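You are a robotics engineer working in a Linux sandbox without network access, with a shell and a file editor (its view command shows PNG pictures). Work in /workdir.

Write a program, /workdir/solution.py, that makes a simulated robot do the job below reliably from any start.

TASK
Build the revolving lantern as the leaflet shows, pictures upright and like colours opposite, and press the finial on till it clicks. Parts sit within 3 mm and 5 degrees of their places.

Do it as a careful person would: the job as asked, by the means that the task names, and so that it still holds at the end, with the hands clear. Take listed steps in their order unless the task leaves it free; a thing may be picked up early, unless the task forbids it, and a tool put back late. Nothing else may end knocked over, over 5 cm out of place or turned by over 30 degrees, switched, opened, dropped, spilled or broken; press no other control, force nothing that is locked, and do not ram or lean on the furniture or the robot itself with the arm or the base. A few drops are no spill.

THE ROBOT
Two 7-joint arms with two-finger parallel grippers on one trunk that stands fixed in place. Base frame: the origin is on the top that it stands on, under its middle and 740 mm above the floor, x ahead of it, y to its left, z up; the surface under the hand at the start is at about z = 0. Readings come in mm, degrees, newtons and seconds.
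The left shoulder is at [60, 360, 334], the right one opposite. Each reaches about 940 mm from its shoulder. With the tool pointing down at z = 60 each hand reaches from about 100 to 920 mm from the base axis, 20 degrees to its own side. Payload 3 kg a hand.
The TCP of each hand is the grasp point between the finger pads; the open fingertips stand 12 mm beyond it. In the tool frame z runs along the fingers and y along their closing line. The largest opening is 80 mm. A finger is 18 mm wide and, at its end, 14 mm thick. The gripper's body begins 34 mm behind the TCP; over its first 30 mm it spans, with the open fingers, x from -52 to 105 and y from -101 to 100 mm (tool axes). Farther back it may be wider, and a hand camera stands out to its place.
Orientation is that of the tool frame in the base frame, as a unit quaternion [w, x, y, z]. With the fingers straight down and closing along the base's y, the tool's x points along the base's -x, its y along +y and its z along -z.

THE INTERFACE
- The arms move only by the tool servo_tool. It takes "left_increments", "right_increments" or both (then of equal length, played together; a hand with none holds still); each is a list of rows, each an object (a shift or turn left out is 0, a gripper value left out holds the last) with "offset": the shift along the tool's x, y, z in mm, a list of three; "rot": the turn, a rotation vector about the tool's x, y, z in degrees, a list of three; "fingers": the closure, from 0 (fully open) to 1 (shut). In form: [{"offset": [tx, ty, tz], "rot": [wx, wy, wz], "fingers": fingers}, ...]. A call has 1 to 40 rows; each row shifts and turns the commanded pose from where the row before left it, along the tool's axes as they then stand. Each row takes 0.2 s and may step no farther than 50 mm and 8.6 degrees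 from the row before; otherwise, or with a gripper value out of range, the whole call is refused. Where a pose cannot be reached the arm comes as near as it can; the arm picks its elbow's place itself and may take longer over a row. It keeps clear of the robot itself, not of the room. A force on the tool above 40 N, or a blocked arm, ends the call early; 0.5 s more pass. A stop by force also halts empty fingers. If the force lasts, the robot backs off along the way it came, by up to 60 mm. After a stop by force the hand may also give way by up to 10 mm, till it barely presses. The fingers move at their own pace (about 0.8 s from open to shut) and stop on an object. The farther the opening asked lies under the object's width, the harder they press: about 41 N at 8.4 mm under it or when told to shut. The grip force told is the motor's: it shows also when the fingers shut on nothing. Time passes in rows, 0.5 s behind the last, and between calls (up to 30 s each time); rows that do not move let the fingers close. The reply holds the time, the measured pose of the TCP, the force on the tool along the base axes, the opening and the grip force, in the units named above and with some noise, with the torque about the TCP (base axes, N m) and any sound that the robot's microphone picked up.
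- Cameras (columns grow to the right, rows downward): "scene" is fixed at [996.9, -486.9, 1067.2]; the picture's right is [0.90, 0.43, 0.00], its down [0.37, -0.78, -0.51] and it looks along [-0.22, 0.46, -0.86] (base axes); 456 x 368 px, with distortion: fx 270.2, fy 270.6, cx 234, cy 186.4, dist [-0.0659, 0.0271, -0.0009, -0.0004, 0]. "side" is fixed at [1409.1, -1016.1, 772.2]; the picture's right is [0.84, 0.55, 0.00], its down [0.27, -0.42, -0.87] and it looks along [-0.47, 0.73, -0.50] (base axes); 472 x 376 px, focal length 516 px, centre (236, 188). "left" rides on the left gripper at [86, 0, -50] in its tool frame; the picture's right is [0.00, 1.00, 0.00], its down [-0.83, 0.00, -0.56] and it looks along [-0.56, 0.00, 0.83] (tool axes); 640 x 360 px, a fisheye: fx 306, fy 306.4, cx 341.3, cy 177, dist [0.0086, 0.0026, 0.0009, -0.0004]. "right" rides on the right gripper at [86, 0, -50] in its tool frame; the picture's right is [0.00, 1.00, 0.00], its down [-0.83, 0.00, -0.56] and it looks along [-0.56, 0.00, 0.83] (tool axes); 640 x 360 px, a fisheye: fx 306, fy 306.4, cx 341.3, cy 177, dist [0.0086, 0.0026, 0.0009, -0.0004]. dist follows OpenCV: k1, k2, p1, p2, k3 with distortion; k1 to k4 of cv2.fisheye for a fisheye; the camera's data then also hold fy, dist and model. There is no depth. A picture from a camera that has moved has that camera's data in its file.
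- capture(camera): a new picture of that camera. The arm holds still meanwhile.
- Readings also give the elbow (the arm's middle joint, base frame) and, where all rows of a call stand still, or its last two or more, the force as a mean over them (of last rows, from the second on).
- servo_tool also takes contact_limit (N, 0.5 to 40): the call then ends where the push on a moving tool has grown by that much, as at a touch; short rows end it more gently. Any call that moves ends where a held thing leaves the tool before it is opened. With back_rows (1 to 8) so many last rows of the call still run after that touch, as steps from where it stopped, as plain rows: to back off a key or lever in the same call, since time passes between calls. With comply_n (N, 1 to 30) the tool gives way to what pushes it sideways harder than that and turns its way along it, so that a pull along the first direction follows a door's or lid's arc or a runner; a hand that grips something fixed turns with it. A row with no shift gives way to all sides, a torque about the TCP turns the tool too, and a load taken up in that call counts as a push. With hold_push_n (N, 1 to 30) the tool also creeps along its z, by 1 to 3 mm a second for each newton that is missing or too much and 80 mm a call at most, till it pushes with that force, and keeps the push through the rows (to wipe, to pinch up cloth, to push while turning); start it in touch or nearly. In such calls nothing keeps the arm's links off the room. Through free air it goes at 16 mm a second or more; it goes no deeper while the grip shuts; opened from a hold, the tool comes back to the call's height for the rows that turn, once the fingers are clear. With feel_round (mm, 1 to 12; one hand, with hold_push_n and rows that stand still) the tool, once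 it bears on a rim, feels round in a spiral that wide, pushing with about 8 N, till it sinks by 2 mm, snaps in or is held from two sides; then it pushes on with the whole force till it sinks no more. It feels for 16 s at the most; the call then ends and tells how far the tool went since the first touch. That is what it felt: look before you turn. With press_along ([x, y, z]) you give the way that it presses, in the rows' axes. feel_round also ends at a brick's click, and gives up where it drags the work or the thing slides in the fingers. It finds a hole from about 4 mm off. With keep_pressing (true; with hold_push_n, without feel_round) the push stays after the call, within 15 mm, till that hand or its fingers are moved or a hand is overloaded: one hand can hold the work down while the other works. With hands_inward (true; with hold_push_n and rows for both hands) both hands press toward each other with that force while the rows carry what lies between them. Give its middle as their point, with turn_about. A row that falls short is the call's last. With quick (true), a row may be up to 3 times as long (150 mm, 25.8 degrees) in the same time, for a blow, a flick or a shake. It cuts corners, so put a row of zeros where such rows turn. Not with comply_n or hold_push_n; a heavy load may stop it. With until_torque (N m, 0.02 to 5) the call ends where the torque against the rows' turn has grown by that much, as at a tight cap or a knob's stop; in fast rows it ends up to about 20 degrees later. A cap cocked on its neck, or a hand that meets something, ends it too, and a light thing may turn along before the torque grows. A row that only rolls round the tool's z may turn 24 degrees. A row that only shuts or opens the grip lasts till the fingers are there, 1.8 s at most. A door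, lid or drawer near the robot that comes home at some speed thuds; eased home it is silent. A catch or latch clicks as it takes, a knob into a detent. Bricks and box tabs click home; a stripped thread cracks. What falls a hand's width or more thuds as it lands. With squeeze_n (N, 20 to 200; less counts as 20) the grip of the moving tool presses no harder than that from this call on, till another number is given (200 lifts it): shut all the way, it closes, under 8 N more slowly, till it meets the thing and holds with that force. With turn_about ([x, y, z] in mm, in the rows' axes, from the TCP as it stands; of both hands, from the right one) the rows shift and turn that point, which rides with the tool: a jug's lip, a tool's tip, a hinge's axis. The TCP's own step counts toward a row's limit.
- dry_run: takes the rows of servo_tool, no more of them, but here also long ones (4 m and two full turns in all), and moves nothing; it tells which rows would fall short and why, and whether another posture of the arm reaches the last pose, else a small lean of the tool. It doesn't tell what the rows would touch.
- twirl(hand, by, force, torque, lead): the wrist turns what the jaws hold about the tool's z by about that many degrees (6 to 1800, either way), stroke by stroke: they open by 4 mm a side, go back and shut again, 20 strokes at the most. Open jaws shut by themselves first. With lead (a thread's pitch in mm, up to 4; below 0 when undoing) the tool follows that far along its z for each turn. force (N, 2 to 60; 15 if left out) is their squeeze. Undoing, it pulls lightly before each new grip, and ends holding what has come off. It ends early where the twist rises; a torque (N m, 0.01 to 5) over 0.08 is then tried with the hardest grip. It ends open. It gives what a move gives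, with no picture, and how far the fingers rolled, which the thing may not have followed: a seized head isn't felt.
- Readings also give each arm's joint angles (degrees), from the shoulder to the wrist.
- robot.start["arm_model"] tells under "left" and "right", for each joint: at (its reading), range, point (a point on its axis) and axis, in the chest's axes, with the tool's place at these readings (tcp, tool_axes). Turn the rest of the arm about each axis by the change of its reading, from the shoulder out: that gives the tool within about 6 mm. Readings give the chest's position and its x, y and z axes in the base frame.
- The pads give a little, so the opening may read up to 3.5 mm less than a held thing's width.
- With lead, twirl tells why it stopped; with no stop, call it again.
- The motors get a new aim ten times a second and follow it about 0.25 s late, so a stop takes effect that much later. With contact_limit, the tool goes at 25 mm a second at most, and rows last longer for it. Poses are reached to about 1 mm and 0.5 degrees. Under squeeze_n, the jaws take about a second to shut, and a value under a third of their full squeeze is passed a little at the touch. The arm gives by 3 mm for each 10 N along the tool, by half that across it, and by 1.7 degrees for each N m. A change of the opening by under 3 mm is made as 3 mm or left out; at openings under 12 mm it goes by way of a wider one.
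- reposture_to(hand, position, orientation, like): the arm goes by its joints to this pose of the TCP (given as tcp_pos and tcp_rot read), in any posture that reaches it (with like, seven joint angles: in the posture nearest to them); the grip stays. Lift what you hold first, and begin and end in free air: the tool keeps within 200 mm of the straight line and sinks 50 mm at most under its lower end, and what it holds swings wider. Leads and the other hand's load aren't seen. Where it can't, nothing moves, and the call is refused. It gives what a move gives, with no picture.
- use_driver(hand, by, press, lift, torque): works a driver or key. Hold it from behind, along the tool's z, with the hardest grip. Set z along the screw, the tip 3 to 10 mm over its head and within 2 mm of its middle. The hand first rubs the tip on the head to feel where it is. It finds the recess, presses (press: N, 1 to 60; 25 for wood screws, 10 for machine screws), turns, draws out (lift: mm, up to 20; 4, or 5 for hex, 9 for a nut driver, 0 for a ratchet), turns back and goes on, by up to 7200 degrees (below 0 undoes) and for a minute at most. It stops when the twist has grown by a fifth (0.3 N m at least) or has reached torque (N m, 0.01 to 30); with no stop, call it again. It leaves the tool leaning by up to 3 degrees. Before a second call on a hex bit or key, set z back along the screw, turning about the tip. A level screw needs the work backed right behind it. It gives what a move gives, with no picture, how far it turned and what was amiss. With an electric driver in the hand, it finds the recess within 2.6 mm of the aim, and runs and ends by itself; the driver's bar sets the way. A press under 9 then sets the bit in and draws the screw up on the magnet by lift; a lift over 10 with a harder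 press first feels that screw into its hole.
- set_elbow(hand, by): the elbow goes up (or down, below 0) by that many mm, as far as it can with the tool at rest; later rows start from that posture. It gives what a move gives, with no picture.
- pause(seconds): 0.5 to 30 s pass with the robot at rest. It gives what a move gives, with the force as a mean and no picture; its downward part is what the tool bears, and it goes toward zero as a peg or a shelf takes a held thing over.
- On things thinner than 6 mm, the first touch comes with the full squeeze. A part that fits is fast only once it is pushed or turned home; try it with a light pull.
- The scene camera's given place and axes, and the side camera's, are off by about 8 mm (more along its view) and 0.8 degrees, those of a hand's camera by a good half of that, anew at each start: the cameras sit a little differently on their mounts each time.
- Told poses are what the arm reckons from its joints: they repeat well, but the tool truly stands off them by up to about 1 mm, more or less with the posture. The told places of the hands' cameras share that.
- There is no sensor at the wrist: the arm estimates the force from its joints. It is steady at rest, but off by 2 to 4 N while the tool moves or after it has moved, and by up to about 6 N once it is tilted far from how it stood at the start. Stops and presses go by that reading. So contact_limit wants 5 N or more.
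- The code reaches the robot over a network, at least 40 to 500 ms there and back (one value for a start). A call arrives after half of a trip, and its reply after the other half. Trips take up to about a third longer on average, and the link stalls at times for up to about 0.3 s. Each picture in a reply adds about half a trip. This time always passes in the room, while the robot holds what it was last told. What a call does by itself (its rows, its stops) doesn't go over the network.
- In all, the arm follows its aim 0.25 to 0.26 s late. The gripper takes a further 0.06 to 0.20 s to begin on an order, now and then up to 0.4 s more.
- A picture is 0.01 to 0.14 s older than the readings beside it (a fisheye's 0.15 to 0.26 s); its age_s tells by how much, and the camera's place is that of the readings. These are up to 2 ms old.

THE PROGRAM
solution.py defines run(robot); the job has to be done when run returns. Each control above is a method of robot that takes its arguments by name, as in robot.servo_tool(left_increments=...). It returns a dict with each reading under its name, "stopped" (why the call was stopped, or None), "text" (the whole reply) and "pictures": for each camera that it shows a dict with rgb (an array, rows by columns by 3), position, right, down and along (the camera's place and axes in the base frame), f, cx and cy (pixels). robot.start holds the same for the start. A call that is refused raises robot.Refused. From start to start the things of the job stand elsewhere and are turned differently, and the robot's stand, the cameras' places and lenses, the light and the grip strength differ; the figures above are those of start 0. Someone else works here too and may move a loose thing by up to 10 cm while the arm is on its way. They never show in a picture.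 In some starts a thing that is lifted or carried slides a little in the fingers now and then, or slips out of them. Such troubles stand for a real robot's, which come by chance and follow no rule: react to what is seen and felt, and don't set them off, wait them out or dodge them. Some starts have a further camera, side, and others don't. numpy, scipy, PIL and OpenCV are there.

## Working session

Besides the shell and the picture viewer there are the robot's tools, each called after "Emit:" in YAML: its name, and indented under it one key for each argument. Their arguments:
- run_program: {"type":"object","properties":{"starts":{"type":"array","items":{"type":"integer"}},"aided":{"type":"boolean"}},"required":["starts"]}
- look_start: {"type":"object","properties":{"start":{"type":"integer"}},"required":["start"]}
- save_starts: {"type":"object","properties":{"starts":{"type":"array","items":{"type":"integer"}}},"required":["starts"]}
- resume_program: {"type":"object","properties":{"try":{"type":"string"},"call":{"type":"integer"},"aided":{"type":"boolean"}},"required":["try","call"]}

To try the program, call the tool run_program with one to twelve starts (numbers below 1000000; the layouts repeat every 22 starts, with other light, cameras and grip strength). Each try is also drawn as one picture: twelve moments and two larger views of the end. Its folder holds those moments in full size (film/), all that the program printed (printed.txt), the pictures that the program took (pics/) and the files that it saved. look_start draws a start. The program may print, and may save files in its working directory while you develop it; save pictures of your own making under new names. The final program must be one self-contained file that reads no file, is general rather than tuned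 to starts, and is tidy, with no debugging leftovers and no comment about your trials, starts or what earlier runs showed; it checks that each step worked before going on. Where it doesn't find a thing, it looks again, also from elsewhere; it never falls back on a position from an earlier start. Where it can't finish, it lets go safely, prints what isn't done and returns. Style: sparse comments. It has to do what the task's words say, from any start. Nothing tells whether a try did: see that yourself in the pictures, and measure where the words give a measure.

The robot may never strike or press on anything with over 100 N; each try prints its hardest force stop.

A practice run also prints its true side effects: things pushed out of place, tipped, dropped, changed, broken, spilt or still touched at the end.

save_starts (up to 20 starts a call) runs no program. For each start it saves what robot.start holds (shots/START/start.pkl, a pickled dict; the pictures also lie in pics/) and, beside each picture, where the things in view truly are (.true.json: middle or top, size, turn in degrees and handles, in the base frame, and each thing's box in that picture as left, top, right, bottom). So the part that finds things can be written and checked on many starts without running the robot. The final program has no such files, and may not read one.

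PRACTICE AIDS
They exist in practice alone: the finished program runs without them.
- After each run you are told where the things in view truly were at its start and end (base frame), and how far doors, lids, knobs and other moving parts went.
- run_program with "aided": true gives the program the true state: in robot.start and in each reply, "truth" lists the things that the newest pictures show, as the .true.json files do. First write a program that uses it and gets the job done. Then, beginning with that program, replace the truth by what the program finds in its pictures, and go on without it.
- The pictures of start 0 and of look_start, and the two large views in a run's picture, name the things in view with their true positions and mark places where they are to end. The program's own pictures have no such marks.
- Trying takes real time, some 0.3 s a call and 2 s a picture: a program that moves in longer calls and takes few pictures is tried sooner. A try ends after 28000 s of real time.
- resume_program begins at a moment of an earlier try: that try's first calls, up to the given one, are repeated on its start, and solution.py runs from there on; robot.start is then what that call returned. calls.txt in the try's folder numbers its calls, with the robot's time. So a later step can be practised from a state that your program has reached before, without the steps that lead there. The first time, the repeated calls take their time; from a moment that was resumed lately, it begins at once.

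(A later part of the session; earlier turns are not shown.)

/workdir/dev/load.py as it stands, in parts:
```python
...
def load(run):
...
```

View /workdir/view/v.png

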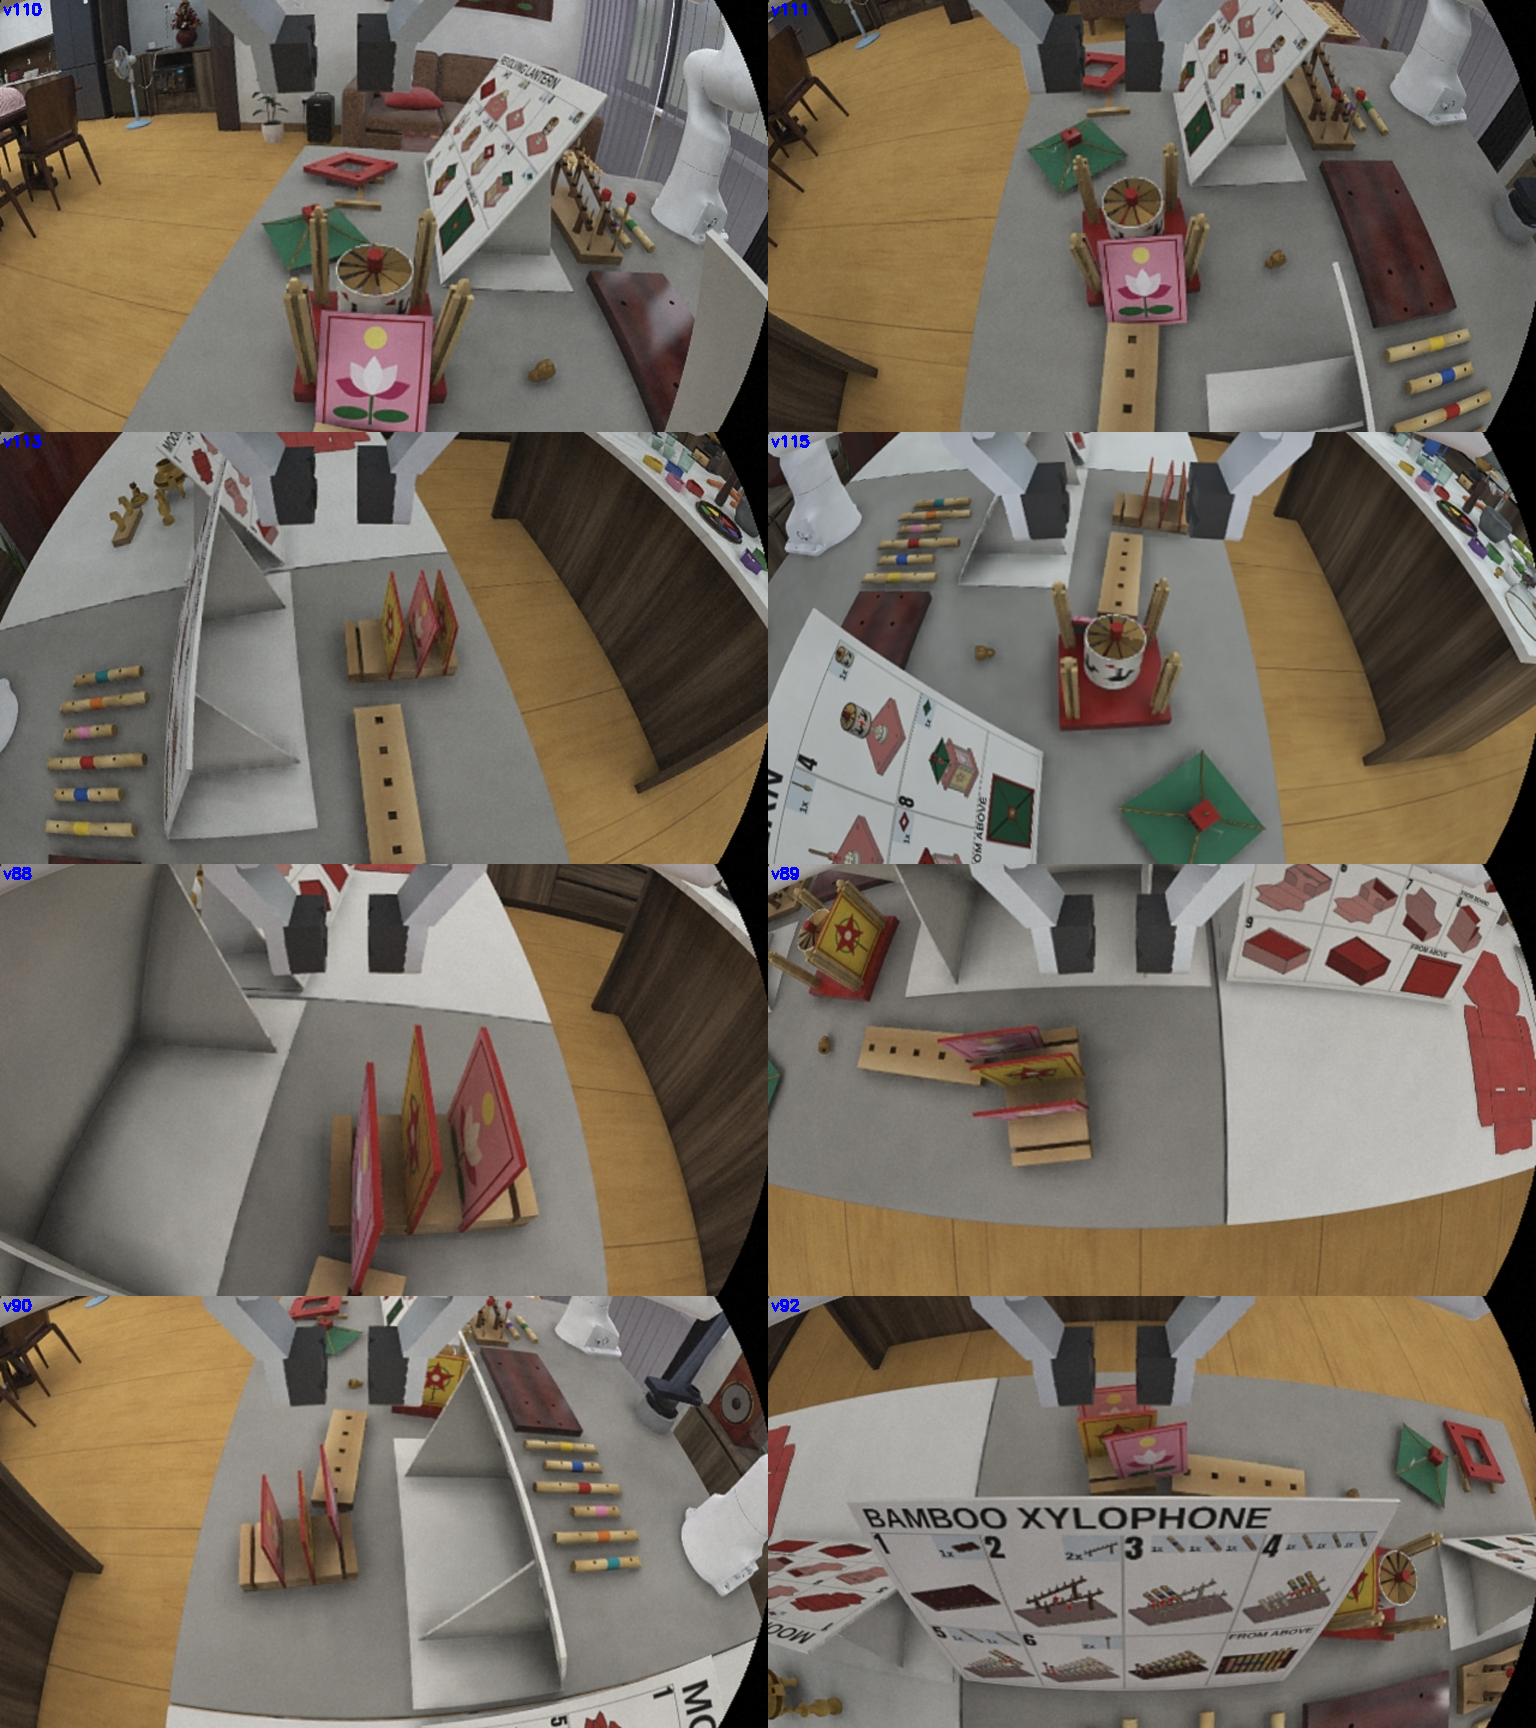

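```bash
cd /workdir; cat src/e_find.py src/g_scene.py
```

```text
# ---------------------------------------------------------------- finding parts

def spots(paint, weight, z, points):
    return [(paint, z, x, y, weight / len(points)) for x, y in points]


def circle(r, n=12, x=0.):
    a = np.arange(n) * 2 * np.pi / n
    return np.c_[x + r * np.cos(a), r * np.sin(a)]


def outline(hx, hy, n=5):
    t = np.linspace(-.85, .85, n)
    return np.vstack([grid(t * hx, (-hy, hy)), grid((-hx, hx), t * hy)])


# Turns to try, and the colours expected (weight over 0) or not (under 0) around a part on the table.
PROBES = {
    'base': (range(0, 90, 5), spots('red', .5, 18, outline(63, 63)) + spots('red', .5, 18, outline(30, 30, 3))
             + spots('red', -.7, 18, outline(82, 82))),
    'frame': (range(0, 90, 5), spots('red', .5, 24, outline(62, 62)) + spots('red', .5, 24, outline(43, 43))
              + spots('red', -.6, 24, outline(82, 82)) + spots('red', -.6, 24, outline(15, 15, 2))),
    'roof': (range(0, 90, 5), spots('green', .7, 12, outline(57, 57)) + spots('red', .3, 54, circle(7, 6))
             + spots('green', -.7, 12, outline(71, 71))),
    'light': ([0], spots('cream', 1, 18, np.vstack([circle(9), circle(16)])) + spots('cream', -1, 18, circle(27))),
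    'drum': ([0], spots('fan', .7, 54, circle(24, 17)) + spots('red', .5, 72, circle(3, 4))
             + spots('fan', -.5, 54, circle(41, 17))),
    'finial': (range(0, 360, 15), spots('wood', .5, 10, circle(7, 8)) + spots('wood', .5, 6, circle(3.5, 6, 13))
               + spots('wood', -.8, 10, circle(28, 16, 4)) + spots('wood', -.4, 10, circle(15, 8)[2:7])
               + spots('red', -1, 10, circle(16, 8, 4)) + spots('green', -1, 10, circle(16, 8, 4))),
    'post stand': (range(0, 360, 3), spots('wood', .7, 18, outline(94, 24, 7))
                   + spots('wood', .3, 120, grid(POST_SLOTS, [0])) + spots('wood', -.7, 18, outline(110, 40, 7))),
    'panel stand': (range(0, 180, 4), spots('print', .4, 110, grid((-40, -20, 0, 20, 40), PANEL_SLOTS))
                    + spots('print', .6, 54, grid((-40, -20, 0, 20, 40), PANEL_SLOTS))
                    + spots('print', -.7, 110, outline(60, 68)) + spots('red', -.5, 18, outline(30, 36))),
    'leaflet': (np.arange(-21, 21.1, 1.5), [p for inset, weight in ((6, .5), (-6, -.5)) for p in
                spots('white', weight, 2, grid([96 - inset], np.linspace(-200, 200, 21)))
                + spots('white', weight, 2, grid(range(-10, 91, 10), (inset - 210, 210 - inset)))]),
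}


TINTS = {'light': 'cream', 'spindle': 'wood', 'drum': 'fan', 'post': 'wood', 'panel': 'print', 'frame': 'red',
         'roof': 'green', 'finial': 'wood'}


class Maps:
    """Several views laid over each other on level planes."""
    CELL, MARGIN = 2, 130

    def __init__(self, views, solids, x_range=(440, 960), y_range=(-720, 1000)):
        self.views, self.solids, self.layers = views, solids, {}
        self.xs, self.ys = (np.arange(*r, self.CELL, dtype=np.float32) for r in (x_range, y_range))
        self.depths, self.proofs = [], []
        for v in views:
            pixels = np.stack(np.meshgrid(*(np.arange(0, n + 4, 4.) for n in v.size)), -1)
            rays = v.rays(pixels)
            hits = cast(v.fingers + solids, v.eye, rays.reshape(-1, 3)).reshape(-1, *pixels.shape[:2])
            depth, wooden = hits.min(0), np.array([s.paint == 'wood' for s in v.fingers + solids])[hits.argmin(0)]
            self.depths.append(np.where(v.shows(pixels), np.minimum(depth, 650), 0).astype(np.float32))
            ahead = v.eye[0] - v.eye[2] * rays[..., 0] / np.minimum(rays[..., 2], -.01)
            proof = np.where(np.isfinite(depth), .35 * ~wooden, (ahead > 480) & (ahead < 930))
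            self.proofs.append(cv2.erode(proof.astype(np.float32), None))

    def plane(self, z):
        """For each view, where it shows the cells at a height, and how much it counts there."""
        points = np.stack(np.meshgrid(self.xs, self.ys, [z]), -1)[:, :, 0]
        for v, depth in zip(self.views, self.depths):
            pixels, distance = v.project(points).astype(np.float32), np.linalg.norm(points - v.eye, axis=-1)
            weight = (v.read(depth, pixels / 4) > distance - 5) * np.minimum(300 / distance, 1)
            yield pixels, weight.astype(np.float32)

    def layer(self, paint, z):
        if (paint, z) not in self.layers:
            total = weights = 0
            for v, (pixels, weight) in zip(self.views, self.plane(z)):
                like = v.read(likeness(paint, v.image).astype(np.float32), pixels)
                total, weights = total + like * weight, weights + weight
            self.layers[paint, z] = np.pad(cv2.GaussianBlur(total / (weights + .1), (0, 0), .8), self.MARGIN)
        return self.layers[paint, z]

    def clutter(self):
        """Low blocks wherever something coloured shows beside the known things."""
        layer = self.layer('colour', 10)[self.MARGIN:-self.MARGIN, self.MARGIN:-self.MARGIN]
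        rows, columns = np.nonzero(cv2.erode(layer, np.ones((3, 3))) > .6)
        points = np.c_[self.xs[columns], self.ys[rows], np.full((len(rows), 2), [10, 0])]
        cells = np.unique(np.rint(points[clearances(self.solids, points) > 9, :2] / 16), axis=0) * 16
        return [box(10, 10, 0, 10, x, y) for x, y in cells]

    def find(self, kind, count=1, floor=0, apart=40):
        """The best places for a part that stands upright at a height, as (score, pose)."""
        yaws, probes = PROBES[kind]
        best = np.full((len(self.ys), len(self.xs)), -9, np.float32)
        turn = np.zeros_like(best)
        for yaw in yaws:
            score, R = np.zeros_like(best), pose(yaw=yaw)[:2, :2]
            for paint, z, x, y, weight in probes:
                i, j = np.rint(R @ [x, y] / self.CELL).astype(int) + self.MARGIN
                score = cv2.scaleAdd(self.layer(paint, floor + z)[j:j + len(self.ys), i:i + len(self.xs)], weight, score)
            turn[score > best] = yaw
            best = np.maximum(best, score)
        found = []
        for _ in range(count):
            j, i = np.unravel_index(best.argmax(), best.shape)
            found.append((float(best[j, i]), pose(self.xs[i], self.ys[j], floor, turn[j, i])))
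            best[np.hypot(self.xs - self.xs[i], self.ys[:, None] - self.ys[j]) < apart] = -9
        return found

    def unexplained(self, paint, heights):
        """How surely each cell (x, y, z) holds a paint; it proves most where the bare table should show."""
        likes, space = [likeness(paint, v.image).astype(np.float32) for v in self.views], []
        for z in heights:
            total = weights = 0
            for v, like, proof, (pixels, weight) in zip(self.views, likes, self.proofs, self.plane(z)):
                like = v.read(like, pixels)
                weight = weight * (1 - like * (1 - v.read(proof, pixels / 4)))
                total, weights = total + like * weight, weights + weight
            space.append((total / (weights + .6 + z / 200)).T**2)
        return np.pad(np.stack(space, -1), 1)

    def find_fallen(self, kind, count=16):
        """The best poses for a part at any slant, as (score, pose): random ones are bred to fill its paint."""
        space, middle = self.unexplained(TINTS[kind], range(0, 190, self.CELL)), middle_of(kind)
        corner, random = np.array([self.xs[0], self.ys[0], 0]) - self.CELL, np.random.default_rng(0)
        cells = np.argwhere(space > .02)
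        space[tuple(cells.T)] *= clearances(self.solids, np.c_[corner + self.CELL * cells, np.ones(len(cells))], 2) > 0
        points = middle + random.uniform(-85, 85, (200000, 3))
        tinted = [s for s in SHAPES[kind] if s.paint not in (None, 'red', 'maroon', 'gold')]
        gaps = clearances(tinted, np.c_[points, np.zeros(len(points))])
        inside = random.permutation(points[np.argsort(gaps)[:max(40, (gaps < 0).sum())]])
        probes = np.vstack([inside[:40], points[(gaps > 7) & (gaps < 10)][:40]]) - middle

        def scores(R, t):
            at = np.rint((probes @ R.as_matrix().transpose(0, 2, 1) + t[:, None] - corner) / self.CELL).astype(int)
            return space[tuple(np.clip(at, 0, np.array(space.shape) - 1).T)].T @ np.repeat([1, -.8], 40) / 40

        if not space.any():
            return []
        odds = space[tuple(cells.T)].astype(float)**2 + 1e-9
        t = corner + self.CELL * random.choice(cells, 200 * 300, p=odds / odds.sum()).astype(float)
        R = Rotation.from_quat(random.normal(size=(len(t), 4)))
        best = np.argsort(-np.concatenate([scores(R[k], t[k]) for k in np.split(np.arange(len(t)), 20)]))[:200]
        R, t = R[best], t[best]
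        for spread in np.geomspace(8, .7, 16):
            each, jitter = np.repeat(np.arange(len(t)), 30), random.normal(0, spread, (len(t) * 30, 6))
            jitter[::30] = 0
            R, t = Rotation.from_rotvec(1.3 * jitter[:, 3:], degrees=True) * R[each], t[each] + jitter[:, :3]
            values = scores(R, t).reshape(-1, 30)
            best = 30 * np.arange(len(values)) + values.argmax(1)
            R, t = R[best], t[best]
        found = []
        for k in np.argsort(-values.max(1)):
            T = twist(np.r_[t[k], R[k].as_rotvec(degrees=True)]) @ moved(np.eye(4), -middle)
            if all(np.abs(apply(T - other, [middle, 2 * middle])).max() > 7 for _, other in found):
                found.append((values[k].max(), T))
        return found[:count]


# ---------------------------------------------------------------- the scene

LYING_FINIAL = pose(pitch=109) @ pose(*-middle_of('finial'))
FINIAL_REST = pose(z=10.4) @ LYING_FINIAL
ON_TABLE, ANYHOW = [6, 6, 0, 0, 0, 6], [4, 4, 4, 6, 6, 6]
# How far a part that rests somewhere may be off its assumed pose (shifts, then turns).
PLAY = {'frame': [6, 6, 3, 5, 5, 6], 'light': [6, 6, 0, 0, 0, 0], 'drum': [6, 6, 0, 0, 0, 0],
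        'finial': [6, 6, 0, 0, 15, 20], 'post': [.3, .3, 0, 1, 1, 1], 'spindle': [.3, .3, 0, 1, 1, 0],
        'panel': [1.5, .8, 0, 2, 0, .7], 'leaflet': [10, 20, 0, 0, 0, 2]}
# Where a measurement from close by starts: what holds parts may have turned, and panels lean in their slots.
STARTS = {'panel': [pose(y=y, roll=lean) for y, lean in grid((0, -4, 4), (0, -2.5, 2.5, -5, 5))],
          'finial': [pose(x, y, 0, *turn) @ LYING_FINIAL for x, y in [(0, 0), *circle(5, 4)]
                     for turn in [(0, -109), *grid(range(0, 360, 45), (0, -17))]],
          **dict.fromkeys(('panel stand', 'post stand', 'base'),
                          [pose(y=y, yaw=turn) for y, turn in ((0, 0), (0, -6), (0, 6), (-4, 0), (4, 0))])}
LOOSE = ('base', 'frame', 'roof', 'post stand', 'panel stand', 'drum', 'light', 'finial')
SEATS = {'post stand': {'spindle': pose(-80, 0, 6), **{f'post#{i}': pose(x, 0, 7) for i, x in enumerate(POST_SLOTS)}},
         'panel stand': {f'panel#{i}': pose(0, y, 8) for i, y in enumerate(PANEL_SLOTS)}}
TABLE = box(1500, 1500, -50, 0)
FOUND, FALLEN = .25, .15


class Scene:
    """The poses of all known things by name, what each stands in or is built on, and which are at a slant."""

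    def __init__(self):
        self.poses, self.carriers, self.fallen = {}, {}, set()

    def copy(self):
        scene = Scene()
        scene.poses, scene.carriers = dict(self.poses), dict(self.carriers)
        return scene

    def riders(self, name):
        return [rider for rider, carrier in self.carriers.items() if carrier == name]

    def solids(self, but=()):
        return [s for name, T in self.poses.items() if name not in but for s in solids_of(name, T)]

    def move(self, name, T):
        if name not in self.poses:
            for rider, seat in SEATS.get(name, {}).items():
                self.poses[rider], self.carriers[rider] = seat, name
        change = T @ inv(self.poses.get(name, np.eye(4)))
        self.poses.update({rider: change @ self.poses[rider] for rider in self.riders(name)})
        self.poses[name] = T

    def straighten(self):
        """Parts lean loosely in their stands; for planning they count as upright."""
        for stand, seats in SEATS.items():
            self.poses.update({name: self.poses[stand] @ seats[name] for name in self.riders(stand)})

    def measure(self, name, views, start=None, reaches=(8, 4, 2)):
        kind, T = kind_of(name), self.poses[name] if start is None else start
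        pivot, play = footing(kind, T) if kind == 'finial' else T, PLAY.get(kind, ON_TABLE)
        if name in self.fallen:
            # One picture hardly tells height from distance.
            pivot, play = footing(kind, T), ANYHOW if len(views) > 1 else [4, 4, .7, 1.5, 1.5, 6]
        views = [v for v in views if np.linalg.norm(v.project(T[:3, 3]) - v.centre) < 400]
        if not views:
            return T, 0.
        return fit(views, LOOKS[kind], T, play, self.solids([name]), pivot, reaches)

    def pinpoint(self, name, views, start):
        offsets = STARTS.get(kind_of(name), [np.eye(4)])
        start = footing(name, start) if name == 'finial' else start
        return max((self.measure(name, views, start @ offset) for offset in offsets), key=lambda f: f[1])

    def find_leaflets(self, views):
        found = [self.measure('leaflet', views, T @ pose(yaw=facing), (12, 6, 3))
                 for _, T in Maps(views, [], (440, 720)).find('leaflet', 8) for facing in (0, 180)]
        kept = []
        for T, share in sorted(found, key=lambda f: -f[1]):
            if share > .42 and all(abs(T[1, 3] - other[1, 3]) > 420 for other in kept):
                kept.append(T)
        self.poses.update({f'leaflet#{i}': T for i, T in enumerate(kept)})
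        return len(kept)

    def find(self, kind, views, maps):
        """Puts a loose part where it fits best, apart from the other things; tells whether it was found."""
        best, others = (0., None), self.solids([kind] + self.riders(kind))
        for score, T in maps.find(kind, 6 if kind == 'finial' else 2):
            if score < .4 or clearances(others, np.r_[T[:2, 3], 9, 9][None])[0] < -3:
                continue
            starts = {'frame': [T @ pose(z=12), T], 'finial': [T @ FINIAL_REST, T @ pose(8, yaw=180) @ FINIAL_REST]}
            for start in starts.get(kind, [T]):
                trial = self.copy()
                trial.move(kind, start)
                found, share = trial.measure(kind, views)
                best = max(best, (share * score, found), key=lambda b: b[0])
        if best[0] > FOUND:
            self.note(kind, best[1])
        return best[0] > FOUND

    def find_fallen(self, name, views, maps):
        """Puts a part where it fits best at any slant and height; tells whether it was found."""
        kind, others, best = kind_of(name), self.solids([name]), (FALLEN, None)
        perched = [found for floor in (20, 136) if kind in ('drum', 'roof', 'frame') for found in maps.find(kind, 1, floor)]
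        for score, T in maps.find_fallen(kind) + perched:
            T, share = fit(views, LOOKS[kind], T, ANYHOW, others, footing(kind, T))
            if score * share > best[0] and clearances(others + [TABLE], cover(solids_of(kind, T))).min() > -6:
                best = score * share, T
        if best[1] is None:
            return False
        T = best[1]
        if kind in ('post', 'frame') and T[2, 2] < 0:
            T = upended(kind, T)
        # It is turned about its axis, as far as it looks the same, till its y is level and its x points down.
        turn = np.degrees(np.arctan2(-T[2, 1], -T[2, 0]))
        if kind in ('light', 'spindle', 'finial') or kind == 'post' and T[2, 2] < .9:
            T = T @ pose(yaw=turn)
        self.note(name, T, slanted=kind != 'finial')
        return True

    def note(self, name, T, carrier=None, slanted=False):
        self.move(name, T)
        self.carriers.pop(name, None)
        self.fallen.discard(name)
        if carrier:
            self.carriers[name] = carrier
        if slanted:
            self.fallen.add(name)

    def yellowness(self, panel, views):
        points, solids = apply(self.poses[panel], grid(range(-36, 37, 6), (-2, 2), range(30, 101, 5))), self.solids()
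        rgb = np.vstack([v.colours(points)[v.sees(points, solids, 1)] for v in views])
        return np.median(np.log((rgb[:, 1] + .02) / (rgb[:, 2] + .02)))
```

```bash
cd /workdir; cat src/a_geom.py src/h_plan.py; cat dev/x9.py dev/t65.py
```

```text
"""Builds the revolving lantern with two arms and their hand cameras (mm, degrees, base frame)."""
import itertools
from collections import namedtuple

import cv2
import numpy as np
from scipy.linalg import block_diag
from scipy.optimize import least_squares
from scipy.spatial.transform import Rotation

HANDS = ('right', 'left')
OTHER = {'right': 'left', 'left': 'right'}
UP = np.array([0., 0., 1.])


class Failed(Exception):
    """A step could not be done."""


class Refusal(Failed):
    """The robot would not make a move."""


class NoWay(Failed):
    """No clear way leads to a pose."""


class Lost(Failed):
    """A thing was searched for in vain."""


class Missing(Failed):
    """A thing is not where it should be."""

    def __init__(self, name, how='is not where it was'):
        super().__init__(f'the {kind_of(name)} {how}')
        self.name = name


# ---------------------------------------------------------------- poses

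def pose(x=0., y=0., z=0., yaw=0., pitch=0., roll=0.):
    T = np.eye(4)
    T[:3, :3] = Rotation.from_euler('ZYX', [yaw, pitch, roll], degrees=True).as_matrix()
    T[:3, 3] = x, y, z
    return T


def twist(d):
    T = np.eye(4)
    T[:3, :3] = Rotation.from_rotvec(d[3:], degrees=True).as_matrix()
    T[:3, 3] = d[:3]
    return T


def moved(T, shift):
    T = np.array(T)
    T[..., :3, 3] += shift
    return T


def apply(T, points):
    return np.asarray(points, float) @ T[:3, :3].T + T[:3, 3]


def inv(T):
    return np.linalg.inv(T)


def unit(v):
    return v / (np.linalg.norm(v, axis=-1, keepdims=True) + 1e-12)


def dot(a, b):
    return (a * b).sum(-1)


def yaw_of(T):
    return np.degrees(np.arctan2(T[1, 0], T[0, 0]))


def lean_of(T):
    return np.degrees(np.arccos(np.clip(T[2, 2], -1, 1)))


def rotvec(R):
    return Rotation.from_matrix(R).as_rotvec(degrees=True)


def tool_pose(point, heading, tilt=0., spin=0.):
    """Fingers leaning by tilt toward heading; with no spin the camera rides on the upper side."""
    return pose(*point, heading, 180 - tilt) @ pose(yaw=180 + spin)


# ---------------------------------------------------------------- planning

SWIVELS = np.arange(-60, 61, 15.)
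FINGER_BALLS = 12


def cover(solids, radius=8.):
    """Balls that fill the given solids."""
    balls = []
    for s in solids:
        r = min(radius, max(s.half.min(), 4))
        inner = np.maximum(s.half - r, 0)
        points = grid(*(np.linspace(-h, h, int(np.ceil(h / 9)) + 1) for h in inner))
        if s.form != 'box':
            points[:, :2] *= np.minimum(1, inner[0] / (np.hypot(*points[:, :2].T) + 1e-9))[:, None]
        balls.append(np.c_[apply(s.pose, points), np.full(len(points), r)])
    return np.vstack(balls)


def rate(arm, poses, ways, gap, solids, now):
    """How well the arm goes straight from each tool pose along each of the ways, and the joints at the first way's end.

    The score is 0 where the arm falls short or touches a solid."""
    scores, starts = np.zeros(len(poses)), np.zeros((len(poses), 7))
    ways = np.array([np.broadcast_to(way, (len(poses), 3)) for way in ways])
    steps = (np.linalg.norm(ways, axis=2).max(1) // 25).astype(int) + 1
    level_jaws = np.abs(poses[:, 2, 1]) < .2
    index, room = np.flatnonzero(level_jaws & arm.may_reach(poses)), np.full(len(poses), 30.)
    for way, t in [(ways[0], 0)] + [(way, (i + 1) / n) for way, n in zip(ways, steps) for i in range(n)]:
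        gaps = clearances(solids, placed_balls(moved(poses[index], t * way[index]), arm.hand_balls(gap)), 15)
        body = np.where(gaps[:, :FINGER_BALLS].min(1) > .5, gaps[:, FINGER_BALLS:].min(1), 0)
        room[index] = np.minimum(room[index], 2 * body)
        index = index[room[index] > 0]
    if not len(index):
        return scores, starts
    index, swivel = np.repeat(index, len(SWIVELS)), np.tile(SWIVELS, len(index))
    room, joints = room[index], arm.solve(poses[index], swivel)[None]
    for leg in range(len(ways) + 1):
        if leg:
            goals = moved(poses[index], ways[leg - 1, index])
            joints = np.concatenate([joints, arm.follow(joints[0], goals, steps[leg - 1])[None]])
        keep = ~np.isnan(joints[leg, :, 0])
        if keep.any():
            room[keep] = np.minimum(room[keep], clearances(solids, arm.balls(joints[leg, keep]), 30).min(1))
        keep &= room > 0
        if not keep.any():
            return scores, starts
        index, swivel, room, joints = index[keep], swivel[keep], room[keep], joints[:, keep]
    bend = -np.degrees(joints[:, :, 3].max(0))
    ease = np.exp(-np.abs(swivel) / 250 - np.abs(joints[1] - now).max(1) / 25) * (.4 + .6 * ramp(bend, 35, 60))
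    score = (1 - np.exp(-(room / 8)**1.6)) * ease
    order = np.argsort(score)
    scores[index[order]], starts[index[order]] = score[order], joints[1, order]
    return scores, starts


def waypoints(arm, start, goal, count=900):
    """Joint poses above and around the way from start to goal, the nearer ones first."""
    random, spread = np.random.default_rng(0), np.linspace(0, 1, count)[:, None]
    vias = start + random.choice([0, .25, .5, .75, 1], (count, 1), p=[.27, .14, .18, .14, .27]) * (goal - start)
    vias = np.clip(vias + random.normal(0, [.3, .3, .3, .4, .7, .7, .7], (count, 7)) * spread, arm.low, arm.high)
    aside = random.normal([-.3, 0, 0], [.4, .4, 0], (count, 3)) * random.choice([0, 1, 1], (count, 1))
    rise = random.uniform(20, np.minimum(60 + 900 * spread, 300))
    vias = arm.follow(vias, moved(arm.frames(vias)[:, 7], rise * (UP + aside)), 4)
    return vias[~np.isnan(vias[:, 0])]


def route(arm, start, goal, tool_balls, solids, margin):
    """Joint poses that lead from start to goal in straight legs, clear of the solids; None if none do."""
    ends = np.array([start, goal])
    end_tcp = arm.frames(ends)[:, 7, :3, 3]
    end_room = clearances(solids, arm.balls(ends, tool_balls), 40).min(1)

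    def free(q):
        # The margin is less near the two ends, where things may be close.
        away = np.linalg.norm(arm.frames(q)[:, 7, None, :3, 3] - end_tcp, axis=2)
        near = np.minimum(away / 8 + np.maximum(end_room, 0), away / 2 + end_room) - 2
        return clearances(solids, arm.balls(q, tool_balls), margin + 1).min(1) > np.minimum(margin, near.min(1))

    def clear(a, b):
        q = np.linspace(a, b, int(np.abs(a - b).max() / .03) + 6)
        return free(q[2::5]).all() and free(q).all()

    def shortened(way):
        if len(way) < 3:
            return way
        k = next(k for k in range(len(way) - 1, 0, -1) if k == 1 or clear(way[0], way[k]))
        return way[:1] + shortened(way[k:])

    if clear(start, goal):
        return [start, goal]
    # Two trees of ways grow from the ends till they share a pose.
    vias, trees = waypoints(arm, start, goal), ([[start]], [[goal]])
    for via in vias[free(vias)][:250]:
        for tree in trees:
            nearest = sorted(tree[1:], key=lambda way: np.linalg.norm(way[-1] - via) + len(way) / 4)[:2]
            for way in tree[:1] + nearest:
                if clear(way[-1], via):
                    tree.append(way + [via])
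                    break
        if all(tree[-1][-1] is via for tree in trees):
            return shortened(trees[0][-1] + trees[1][-1][-2::-1])
    return None
DROPS=[]
WORD={'light':'light','spindle':'spindle','drum':'drum','post':'grooved','panel':'lantern panel','frame':'top frame','roof':'roof','finial':'finial'}
def drop(b,hand,goal,rnd):
    arm,load=b.arms[hand],b.loads[hand]
    balls=np.vstack([arm.hand_balls(b.gap(hand)),cover(solids_of(load.name,load.in_hand))])
    solids=b.obstacles()+b.bulk(OTHER[hand],b.joints(OTHER[hand]))
    legs=route(arm,b.joints(hand),goal,balls,solids,25) or route(arm,b.joints(hand),goal,balls,solids,8)
    L=np.array([np.abs(p-q).max() for p,q in zip(legs,legs[1:])]); at=rnd.uniform()*L.sum()
    for p,q,l in zip(legs,legs[1:],L):
        q=p+(q-p)*min(1,at/l)
        for x in np.linspace(p,q,int(np.abs(q-p).max())+2)[1:]: b.swing(hand,x)
        at-=l
        if at<=0: break
    b.scene.poses[load.name],b.loads[hand]=b.held(hand),None
    b.fingers(hand,HANDLING[kind_of(load.name)].opening); b.call('pause',seconds=2)
def collect(b,name,hand):
    last=b.scene.poses[name][:3,3]; truth={}; cap=b.robot.capture
    def capture(**k):
        r=cap(**k)
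        for t in r.get('truth') or []: truth[t['name'],tuple(np.round(np.array(t['centre'])/5))]=t
        return r
    class R:
        def __getattr__(s,k): return capture if k=='capture' else getattr(real,k)
    real=b.robot; b.robot=R()
    def remoteness(lookout):
        eye = apply(inv(b.arms[lookout[0]].frames(lookout[1])[0, 7] @ CAMERA), last)
        return np.linalg.norm(eye)**3 / eye[2]**2
    P=b.scene.poses.pop(name)
    b.nudge(hand, np.clip(260 - b.tool(hand)[2, 3], 0, 50) * UP, 40, gap=80)
    views=[b.look(hand)]
    for hand,q in sorted([(h, b.posture(h, *v)) for h in HANDS for v in SURVEY], key=remoteness)[:6]:
        b.approach(hand,q); views.append(b.look(hand))
    b.robot=real; kind=kind_of(name)
    known=[apply(T,middle_of(kind)) for n,T in b.scene.poses.items() if kind_of(n)==kind]
    ts=[t for t in truth.values() if WORD[kind] in t['name'] and all(np.linalg.norm(k-t['centre'])>12 for k in known) and not any(np.linalg.norm(np.array(t['centre'])-d['truth'][0]['centre'])<6 for d in DROPS if d['truth'])]
    DROPS.append(dict(name=name,last=last,views=[v.index for v in views],truth=ts,poses=dict(b.scene.poses),carriers=dict(b.scene.carriers),clutter=[tuple(c) for c in b.clutter],all=list(truth.values())))
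    pickle.dump(DROPS,open('drops.pkl','wb'))
    print(name,'from',last.round(),'->',[(t['centre'],t.get('tilt'),t.get('foot_top_z')) for t in ts])
    others=b.scene.solids()
    maps=Maps(views,others+b.clutter,(max(last[0]-200,480),min(last[0]+200,960)),(last[1]-200,last[1]+200))
    for s,T in maps.find_fallen(kind,30):
        if ts and np.linalg.norm(apply(T,middle_of(kind))-ts[0]['centre'])<15:
            b.scene.poses[name+'#x']=fit(views,LOOKS[kind],T,[4,4,4,5,5,5],others,T@pose(*middle_of(kind)))[0]; break
def run(robot):
    b=Builder(robot); rnd=np.random.default_rng(int(abs(robot.start['left_tcp_pos'][0])*10+abs(robot.start['right_tcp_pos'][1])*10))
    try:
        b.begin()
        mode=MODE
        for kind in mode[0]:
            while b.waiting(kind): b.persist(b.add,kind)
        for kind in mode[1]:
            try:
                ghosts={n:b.scene.poses.pop(n) for n in list(b.scene.poses) if n.endswith('x')}
                b.scene.straighten(); h=HANDLING[kind]; names=b.waiting(kind)
                b.scene.poses.update({n:T for n,T in ghosts.items()})
                name=names[rnd.integers(len(names))]; sc=b.scene.copy()
                if h.support not in sc.poses or sc.carriers.get(h.support,'base')!='base' or (h.support!='base' and h.support not in sc.carriers):
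                    sc.poses[h.support]=sc.poses['base']@pose(z={'light':18,'frame':128,'roof':132}[h.support])
                plan=max(b.plans(name,[sc.poses[name]],sc,b.seatings(kind,sc))[0],key=lambda p:p.score*rnd.uniform(.5,1))
                if not plan.score: print(name,'no plan'); continue
                b.pick(plan.grasp); hand=plan.grasp.hand
                drop(b,hand,b.posture(hand,MEETING,-90,0,0) if kind=='spindle' else plan.start,rnd); collect(b,name,hand)
            except Failed as e:
                print(kind,e)
                for hand in HANDS: b.loads[hand]=None; b.fingers(hand,80); b.nudge(hand,30*UP)
    except Exception: print(traceback.format_exc()[-600:])
    finally: dump()
import build,sys
build.load('/workdir/dev/hooks.py')
from load import *
import sol,time,glob
LOG=[]; sol.log=lambda *a: LOG.append(' '.join(map(str,a))); sol.fit=sol._fit
def cases(kinds):
    for r in sorted(glob.glob('/workdir/runs/05[678]_*')):
        D=[d for d in pickle.load(open(r+'/drops.pkl','rb')) if kind_of(d['name']) in kinds]
        if D: V,F=load(r.split('/')[-1])
        for d in D:
            sc=Scene(); sc.poses=dict(d['poses']); sc.carriers=dict(d['carriers'])
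            yield r[-11:],d,sc,[V[i] for i in d['views']]
class Rob:
    class Refused(Exception): pass
class B(Builder):
    def __init__(s,sc,views,d):
        r=Rob(); r.start=pickle.load(open('/workdir/shots/0/start.pkl','rb')); super().__init__(r); s.scene=sc; s.views=list(views); s.n=0
        s.clutter=[Solid(*x) for x in d['clutter']]; s.q={h:s.posture(h,*PARKING) for h in HANDS}
    def look(s,*a,**k): s.n+=1; return s.views[s.n-1]
    def approach(s,*a): pass
    def joints(s,h): return s.q[h]
    def pick(s,*a): pass
    def travel(s,*a): pass
    def insert(s,*a): pass
if __name__=='__main__':
  for r,d,sc,views in cases(sys.argv[1].split(',')):
    name=d['name']; kind=kind_of(name); c=middle_of(kind); sc.poses[name]=pose(*d['last']); b=B(sc,views,d); t=time.time(); LOG.clear()
    for n in list(sc.poses):
        if n.endswith('x'): sc.poses[n.replace('#x','').replace('#','#9')+('' if '#' in n[:-2] else '#9')]=sc.poses.pop(n)
    try:
        b.seek(name,'right'); T=sc.poses[name]
        out=f"n{b.n} err {min([np.linalg.norm(apply(T,c)-x['centre']) for x in d['truth']],default=999):.0f} lean {lean_of(T):.0f} {sc.carriers.get(name)} {name in sc.fallen}"
        if b.salvage(name) or LOG and 'SALV' in LOG[-1]: out+=' '+LOG[-1]
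        else:
            h=HANDLING[kind]
            if h.support not in sc.poses or h.support!='base' and h.support not in sc.carriers: sc.poses[h.support]=sc.poses['base']@pose(z={'light':18,'frame':128,'roof':132}[h.support])
            out+=f" plan {max(p.score for p in b.plans(name,[T],sc,b.seatings(kind,sc))[0]):.2f}"
    except Failed as e: out=f'n{b.n} {e!r}'
    print(r,name,[(np.round(x['centre']).tolist(),x['tilt']) for x in d['truth']],f'{time.time()-t:.0f}s',out,flush=True)
```

```bash
cd /workdir/dev; cat ../src/b_arm.py | sed -n 1,167p; python - <<'E'
import pickle,glob,numpy as np
for r in sorted(glob.glob('/workdir/runs/05[678]_*')):
    for d in pickle.load(open(r+'/drops.pkl','rb')):
        print(r[-11:],d['name'],d['last'].round(),[(np.round(t['centre']).tolist(),t.get('tilt')) for t in d['truth']])
E
```

```text
# ---------------------------------------------------------------- arm model

LINKS = ((0, 0, 0), (0, 0, -90), (0, 316, 90), (82.5, 0, 90), (-82.5, 384, -90), (0, 0, 90), (88, 0, 90))
TOOL_LENGTH = 207.
STRAIGHT_ELBOW = np.arctan2(82.5, 316) + np.arctan2(82.5, 384)


class Arm:
    def __init__(self, hand, chest):
        self.hand = hand
        s = self.side = 1 if hand == 'right' else -1
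        self.shoulder = np.array(chest, float) + [60, -360 * s, 0]
        self.signs = np.array([s, 1, s, -1, s, -1, s])
        self.zero = np.array([0, 0, 0, 0, 0, 180, 0])
        self.low = np.radians([-156, -92, -156, -166, -156, 10, -45 * s - 154])
        self.high = np.radians([156, 92, 156, -35, 156, 200, -45 * s + 154])
        # Balls (x, y, z, radius) that cover the links, by the frame that they ride on.
        self.link_balls = {
            2: [(0, 0, -190, 75), (0, 0, -100, 75), (40, 0, -20, 85)],
            3: [(0, 0, 45, 75), (0, 0, -45, 75), (-70, 50, 0, 78)],
            4: [(0, 0, -275, 64), (0, 0, -228, 64), (0, 60 * s, -185, 44), (0, 80 * s, -150, 37),
                (0, 85 * s, -120, 36), (0, 85 * s, -90, 37), (0, 85 * s, -55, 44), (0, 82 * s, 0, 57),
                (0, 38 * s, 0, 57), (0, -6 * s, 0, 57)],
            7: [(0, 0, -228, 54), (0, 0, -190, 54)]}
        body = [(x, y, -46, 15) for x in (-11, 11) for y in np.linspace(-90, 90, 13)]
        body += [(0, y, -70, 27) for y in np.linspace(-79, 79, 9)]
        body += [(0, y, -90, 28) for y in np.linspace(-77, 77, 7)]
        body += [(x, y, -62, 18) for x in (-16, 16) for y in (-30, -10, 10, 30)]
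        body += [(-42, y, z, 14) for y in (-8, 8) for z in (-53, -71)]
        body += [(x, y, z, 15) for x in (85, 100) for y in (-7, 7) for z in (-58, -73)]
        body += [(40, 0, -88, 20), (62, 0, -80, 20), (0, 0, -128, 50), (0, 0, -155, 50),
                 (0, -68 * s, -134, 33), (0, 65 * s, -120, 18), (0, 90 * s, -120, 18)]
        self.body_balls = np.array(body, float)

    def from_readings(self, angles):
        return np.radians(self.zero + self.signs * np.array(angles, float))

    def to_readings(self, q):
        return ((np.degrees(q) - self.zero) * self.signs).tolist()

    def frames(self, q):
        q = np.atleast_2d(q)
        T, out = moved(np.eye(4), self.shoulder), []
        for (a, d, alpha), angle in zip(LINKS, q.T):
            turn = np.tile(np.eye(4), (len(q), 1, 1))
            turn[:, 0, 0] = turn[:, 1, 1] = np.cos(angle)
            turn[:, 1, 0] = np.sin(angle)
            turn[:, 0, 1] = -turn[:, 1, 0]
            turn[:, 2, 3] = d
            T = T @ pose(a, roll=alpha) @ turn
            out.append(T)
        return np.stack(out + [T @ pose(z=TOOL_LENGTH, yaw=180)], 1)

    def allows(self, q):
        return ((q > self.low) & (q < self.high)).all(-1)

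    def may_reach(self, T):
        flange = T[:, :3, 3] - TOOL_LENGTH * T[:, :3, 2] - self.shoulder
        along = dot(flange, T[:, :3, 2])
        return np.hypot(np.sqrt(np.abs(dot(flange, flange) - along**2)) - 88, along) < 718

    def solve(self, T, swivel):
        """Joints for tool poses T with the elbow swung sideways by swivel; nan where out of reach."""
        upper, fore = np.hypot(316, 82.5), np.hypot(384, 82.5)
        axis = T[:, :3, 2]
        flange = T[:, :3, 3] - TOOL_LENGTH * axis - self.shoulder
        forearm = unit(flange) - .5 * UP
        swivel = np.radians(swivel)[:, None]
        for _ in range(12):
            wrist = flange - 88 * unit(forearm - dot(forearm, axis)[:, None] * axis)
            d = np.linalg.norm(wrist, axis=1, keepdims=True)
            u = wrist / d
            across = unit(np.cross(UP, u))
            v = np.cos(swivel) * np.cross(u, across) + np.sin(swivel) * across
            rise = np.arccos(np.clip((upper**2 + d**2 - fore**2) / (2 * upper * d), -1, 1)) + np.arctan2(82.5, 316)
            fall = np.arccos(np.clip((fore**2 + d**2 - upper**2) / (2 * fore * d), -1, 1)) + np.arctan2(82.5, 384)
            forearm = np.cos(fall) * u - np.sin(fall) * v
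        z3, x3 = np.cos(rise) * u + np.sin(rise) * v, np.sin(rise) * u - np.cos(rise) * v
        back = np.where(dot(z3[:, :2], u[:, :2]) < 0, -1, 1)
        q = np.zeros((len(T), 7))
        q[:, 0] = np.arctan2(back * z3[:, 1], back * z3[:, 0])
        q[:, 1] = back * np.arccos(z3[:, 2])
        local = np.einsum('nji,nj->ni', self.frames(q)[:, 2, :3, :3], x3)
        q[:, 2] = np.arctan2(local[:, 1], local[:, 0])
        q[:, 3] = -(rise + fall)[:, 0]
        R = self.frames(q)[:, 3, :3, :3].transpose(0, 2, 1) @ T[:, :3, :3]
        q[:, 4] = np.arctan2(-R[:, 2, 2], R[:, 0, 2])
        q[:, 5] = np.arccos(np.clip(-R[:, 1, 2], -1, 1))
        middle = (self.low[6] + self.high[6]) / 2
        q[:, 6] = (np.arctan2(R[:, 1, 1], -R[:, 1, 0]) - middle + np.pi) % (2 * np.pi) - np.pi + middle
        miss = np.linalg.norm(self.frames(q)[:, 7, :3, 3] - T[:, :3, 3], axis=1)
        q[(miss > .5) | ~self.allows(q)] = np.nan
        return q

    def follow(self, q, T, steps):
        """Joints after a straight servo move from q to the tool poses T; nan where it falls short."""
        lost = np.isnan(q[:, 0])
        q = np.where(lost[:, None], (self.low + self.high) / 2, q)
        for left in list(range(steps, 0, -1)) + [1]:
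            F = self.frames(q)
            axes, tcp = F[:, :7, :3, 2], F[:, 7, :3, 3]
            J = np.concatenate([np.cross(axes, tcp[:, None] - F[:, :7, :3, 3]) / 300, axes], 2)
            turn = np.radians(rotvec(T[:, :3, :3] @ F[:, 7, :3, :3].transpose(0, 2, 1)))
            error = np.hstack([(T[:, :3, 3] - tcp) / 300, turn])[..., None] / left
            q = q + (J @ np.linalg.solve(J.transpose(0, 2, 1) @ J + 1e-5 * np.eye(6), error))[..., 0]
            lost |= ~self.allows(q)
        q[lost | (np.abs(error).max((1, 2)) > .02)] = np.nan
        return q

    def hand_balls(self, gap):
        rows = [(x, 7, z, 6.5) for x in (-3, 3) for z in (5.5, -3)] + [(0, 11, -14, 10), (0, 15, -26, 11)]
        fingers = [(x, s * (gap / 2 + y), z, r) for x, y, z, r in rows for s in (-1, 1)]
        return np.vstack([fingers, self.body_balls])

    def balls(self, q, tool_balls=None):
        F = self.frames(q)
        parts = list(self.link_balls.items()) + ([] if tool_balls is None else [(7, tool_balls)])
        return np.concatenate([placed_balls(F[:, i], np.array(b, float)) for i, b in parts], 1)


def placed_balls(T, balls):
    centres = balls[:, :3] @ T[:, :3, :3].transpose(0, 2, 1) + T[:, None, :3, 3]
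    return np.concatenate([centres, np.broadcast_to(balls[:, 3:], centres.shape[:2] + (1,))], 2)


Solid = namedtuple('Solid', 'form pose half paint')


def clearances(solids, balls, cap=60.):
    """Gap between each ball (x, y, z, radius) and the nearest solid."""
    flat = np.ascontiguousarray(balls.reshape(-1, 4).T, np.float32)
    best = np.full(flat.shape[1], cap, np.float32)
    low, high = (flat[:3] - flat[3]).min(1, initial=1e6) - cap, (flat[:3] + flat[3]).max(1, initial=-1e6) + cap
    for s in solids:
        R, origin = s.pose[:3, :3].astype(np.float32), s.pose[:3, 3:].astype(np.float32)
        extent = np.abs(R) @ s.half
        if (origin[:, 0] + extent < low).any() or (origin[:, 0] - extent > high).any():
            continue
        d = np.abs(R.T @ (flat[:3] - origin)) - s.half[:, None].astype(np.float32)
        near = np.flatnonzero(np.maximum(np.maximum(d[0], d[1]), d[2]) - flat[3] < best)
        r = 0 if s.form == 'box' else s.half[0]
        x, y, z = d[0, near] + r, d[1, near] + r, d[2, near]
        side = np.hypot(np.maximum(x, 0), np.maximum(y, 0)) + np.minimum(np.maximum(x, y), 0) - r
        full = np.hypot(np.maximum(side, 0), np.maximum(z, 0)) + np.minimum(np.maximum(side, z), 0)
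        if s.form == 'ball':
            full = np.sqrt(x * x + y * y + (z + r)**2) - r
        best[near] = np.minimum(best[near], full - flat[3, near])
    return best.reshape(balls.shape[:-1])


def cast(solids, eye, rays):
    """Distance along each ray to each solid; inf where it misses."""
    out = np.full((len(solids), len(rays)), np.inf)
    for row, s in zip(out, solids):
        o, d = (eye - s.pose[:3, 3]) @ s.pose[:3, :3], rays @ s.pose[:3, :3] + 1e-12
        enter, leave = ((-np.sign(d) * s.half - o) / d).max(1), ((np.sign(d) * s.half - o) / d).min(1)
        if s.form != 'box':
            n = 2 if s.form == 'rod' else 3
            a, b = dot(d[:, :n], d[:, :n]), d[:, :n] @ o[:n]
            root = b * b - a * (o[:n] @ o[:n] - s.half[0]**2)
            half = np.sign(root) * np.sqrt(np.abs(root))
            enter, leave = np.maximum(enter, (-b - half) / a), np.minimum(leave, (-b + half) / a)
        hit = (enter < leave) & (enter > 0)
        row[hit] = enter[hit]
    return out
/056_start1 panel#3 [774. 138. 147.] [([793.0, 97.0, 20.0], 90)]
/056_start1 panel#2 [790.  90. 164.] [([765.0, 69.0, 65.0], 40)]
/056_start1 panel#1 [780.  61. 164.] [([836.0, 131.0, 18.0], 84), ([782.0, 95.0, 29.0], 79), ([799.0, 108.0, 20.0], 92)]
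/056_start1 panel#0 [844. 238. 121.] [([845.0, 335.0, 18.0], 75), ([782.0, 95.0, 29.0], 79), ([799.0, 108.0, 20.0], 92)]
/056_start1 roof [ 767. -139.  157.] [([808.0, -165.0, 31.0], 0)]
/056_start1 frame [ 821. -397.   77.] [([827.0, -409.0, 15.0], 6)]
056_start11 panel#2 [713. 127. 173.] [([766.0, 121.0, 17.0], 90)]
056_start11 roof [702.  -6. 170.] [([701.0, -5.0, 162.0], 0)]
056_start11 frame [732. -52. 172.] [([764.0, -87.0, 20.0], 8)]
056_start15 panel#2 [649. -41. 174.] [([658.0, -53.0, 53.0], 16)]
056_start15 panel#1 [623. -79. 172.] [([657.0, 3.0, 6.0], 90), ([643.0, 3.0, 2.0], 90)]
056_start15 panel#3 [ 619. -200.  209.] [([510.0, -182.0, 13.0], 92)]
056_start15 panel#0 [793. 117. 122.] [([864.0, 120.0, 2.0], 90)]
056_start15 roof [ 797. -169.  135.] [([784.0, -193.0, 31.0], 0)]
056_start15 frame [ 722. -253.  175.] [([726.0, -257.0, 36.0], 19)]
/056_start9 panel#0 [760.  51. 177.] [([764.0, 112.0, 20.0], 90)]
/056_start9 panel#1 [763. 217. 143.] [([827.0, 217.0, 13.0], 100)]
/056_start9 frame [719. -44. 172.] [([745.0, -28.0, 80.0], 54)]
057_start12 spindle [762. 119.  92.] [([762.0, 121.0, 59.0], 0)]
057_start17 spindle [639.  27. 284.] [([646.0, 165.0, 7.0], 92)]
/057_start2 spindle [523. -17. 393.] [([525.0, 134.0, 41.0], 157)]
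/057_start2 light [763. -53.  53.] [([836.0, -52.0, 9.0], 180)]
/057_start2 drum [873.  48.  71.] [([871.0, 46.0, 36.0], 0)]
057_start20 spindle [679.  96. 203.] [([629.0, 148.0, 7.0], 91)]
/057_start4 spindle [687.  87. 159.] [([694.0, 185.0, 6.0], 95)]
/057_start6 spindle [653.  66. 247.] [([556.0, 206.0, 7.0], 91)]
058_start12 light [839. 211. 106.] [([856.0, 215.0, 9.0], 0)]
058_start12 post#1 [731. 187. 163.] [([731.0, 187.0, 84.0], 0)]
058_start12 drum [643. -19. 132.] [([670.0, -20.0, 56.0], 4)]
058_start12 post#2 [648.  59. 136.] [([654.0, 185.0, 16.0], 96), ([651.0, 135.0, 22.0], 76)]
058_start12 post#3 [711. 151. 157.] [([762.0, 168.0, 73.0], 18), ([644.0, 132.0, 21.0], 77), ([728.0, 141.0, 26.0], 90)]
058_start20 post#3 [723. 116. 141.] [([655.0, 174.0, 20.0], 99)]
058_start20 post#1 [761. 205. 158.] [([718.0, 160.0, 73.0], 17), ([651.0, 245.0, 11.0], 90)]
058_start20 drum [844.  89.  72.] [([842.0, 92.0, 36.0], 0)]
058_start20 post#2 [787. 130.  93.] [([651.0, 245.0, 11.0], 90), ([788.0, 129.0, 66.0], 1), ([787.0, 130.0, 66.0], 0)]
/058_start4 light [774.  -2.  57.] [([766.0, -19.0, 19.0], 96)]
/058_start4 post#2 [632. -54.  61.] [([632.0, -52.0, 84.0], 1), ([632.0, -53.0, 84.0], 0)]
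/058_start4 post#1 [739. 165.  94.] [([740.0, 164.0, 73.0], 0)]
/058_start4 drum [718.   7. 148.] [([685.0, 43.0, 38.0], 83)]
/058_start4 post#0 [590. -32. 147.] [([526.0, 14.0, 28.0], 95)]
/058_start4 post#3 [699.   5. 150.] [([735.0, 128.0, 67.0], 36), ([671.0, -76.0, 8.0], 90)]
/058_start6 light [782.   7.  47.] [([799.0, -29.0, 9.0], 0)]
/058_start6 post#1 [683. 192. 163.] [([679.0, 277.0, 8.0], 90)]
/058_start6 drum [757. 135. 104.] [([735.0, 128.0, 36.0], 0)]
/058_start6 post#0 [740. 242. 118.] [([640.0, 217.0, 16.0], 95)]
```

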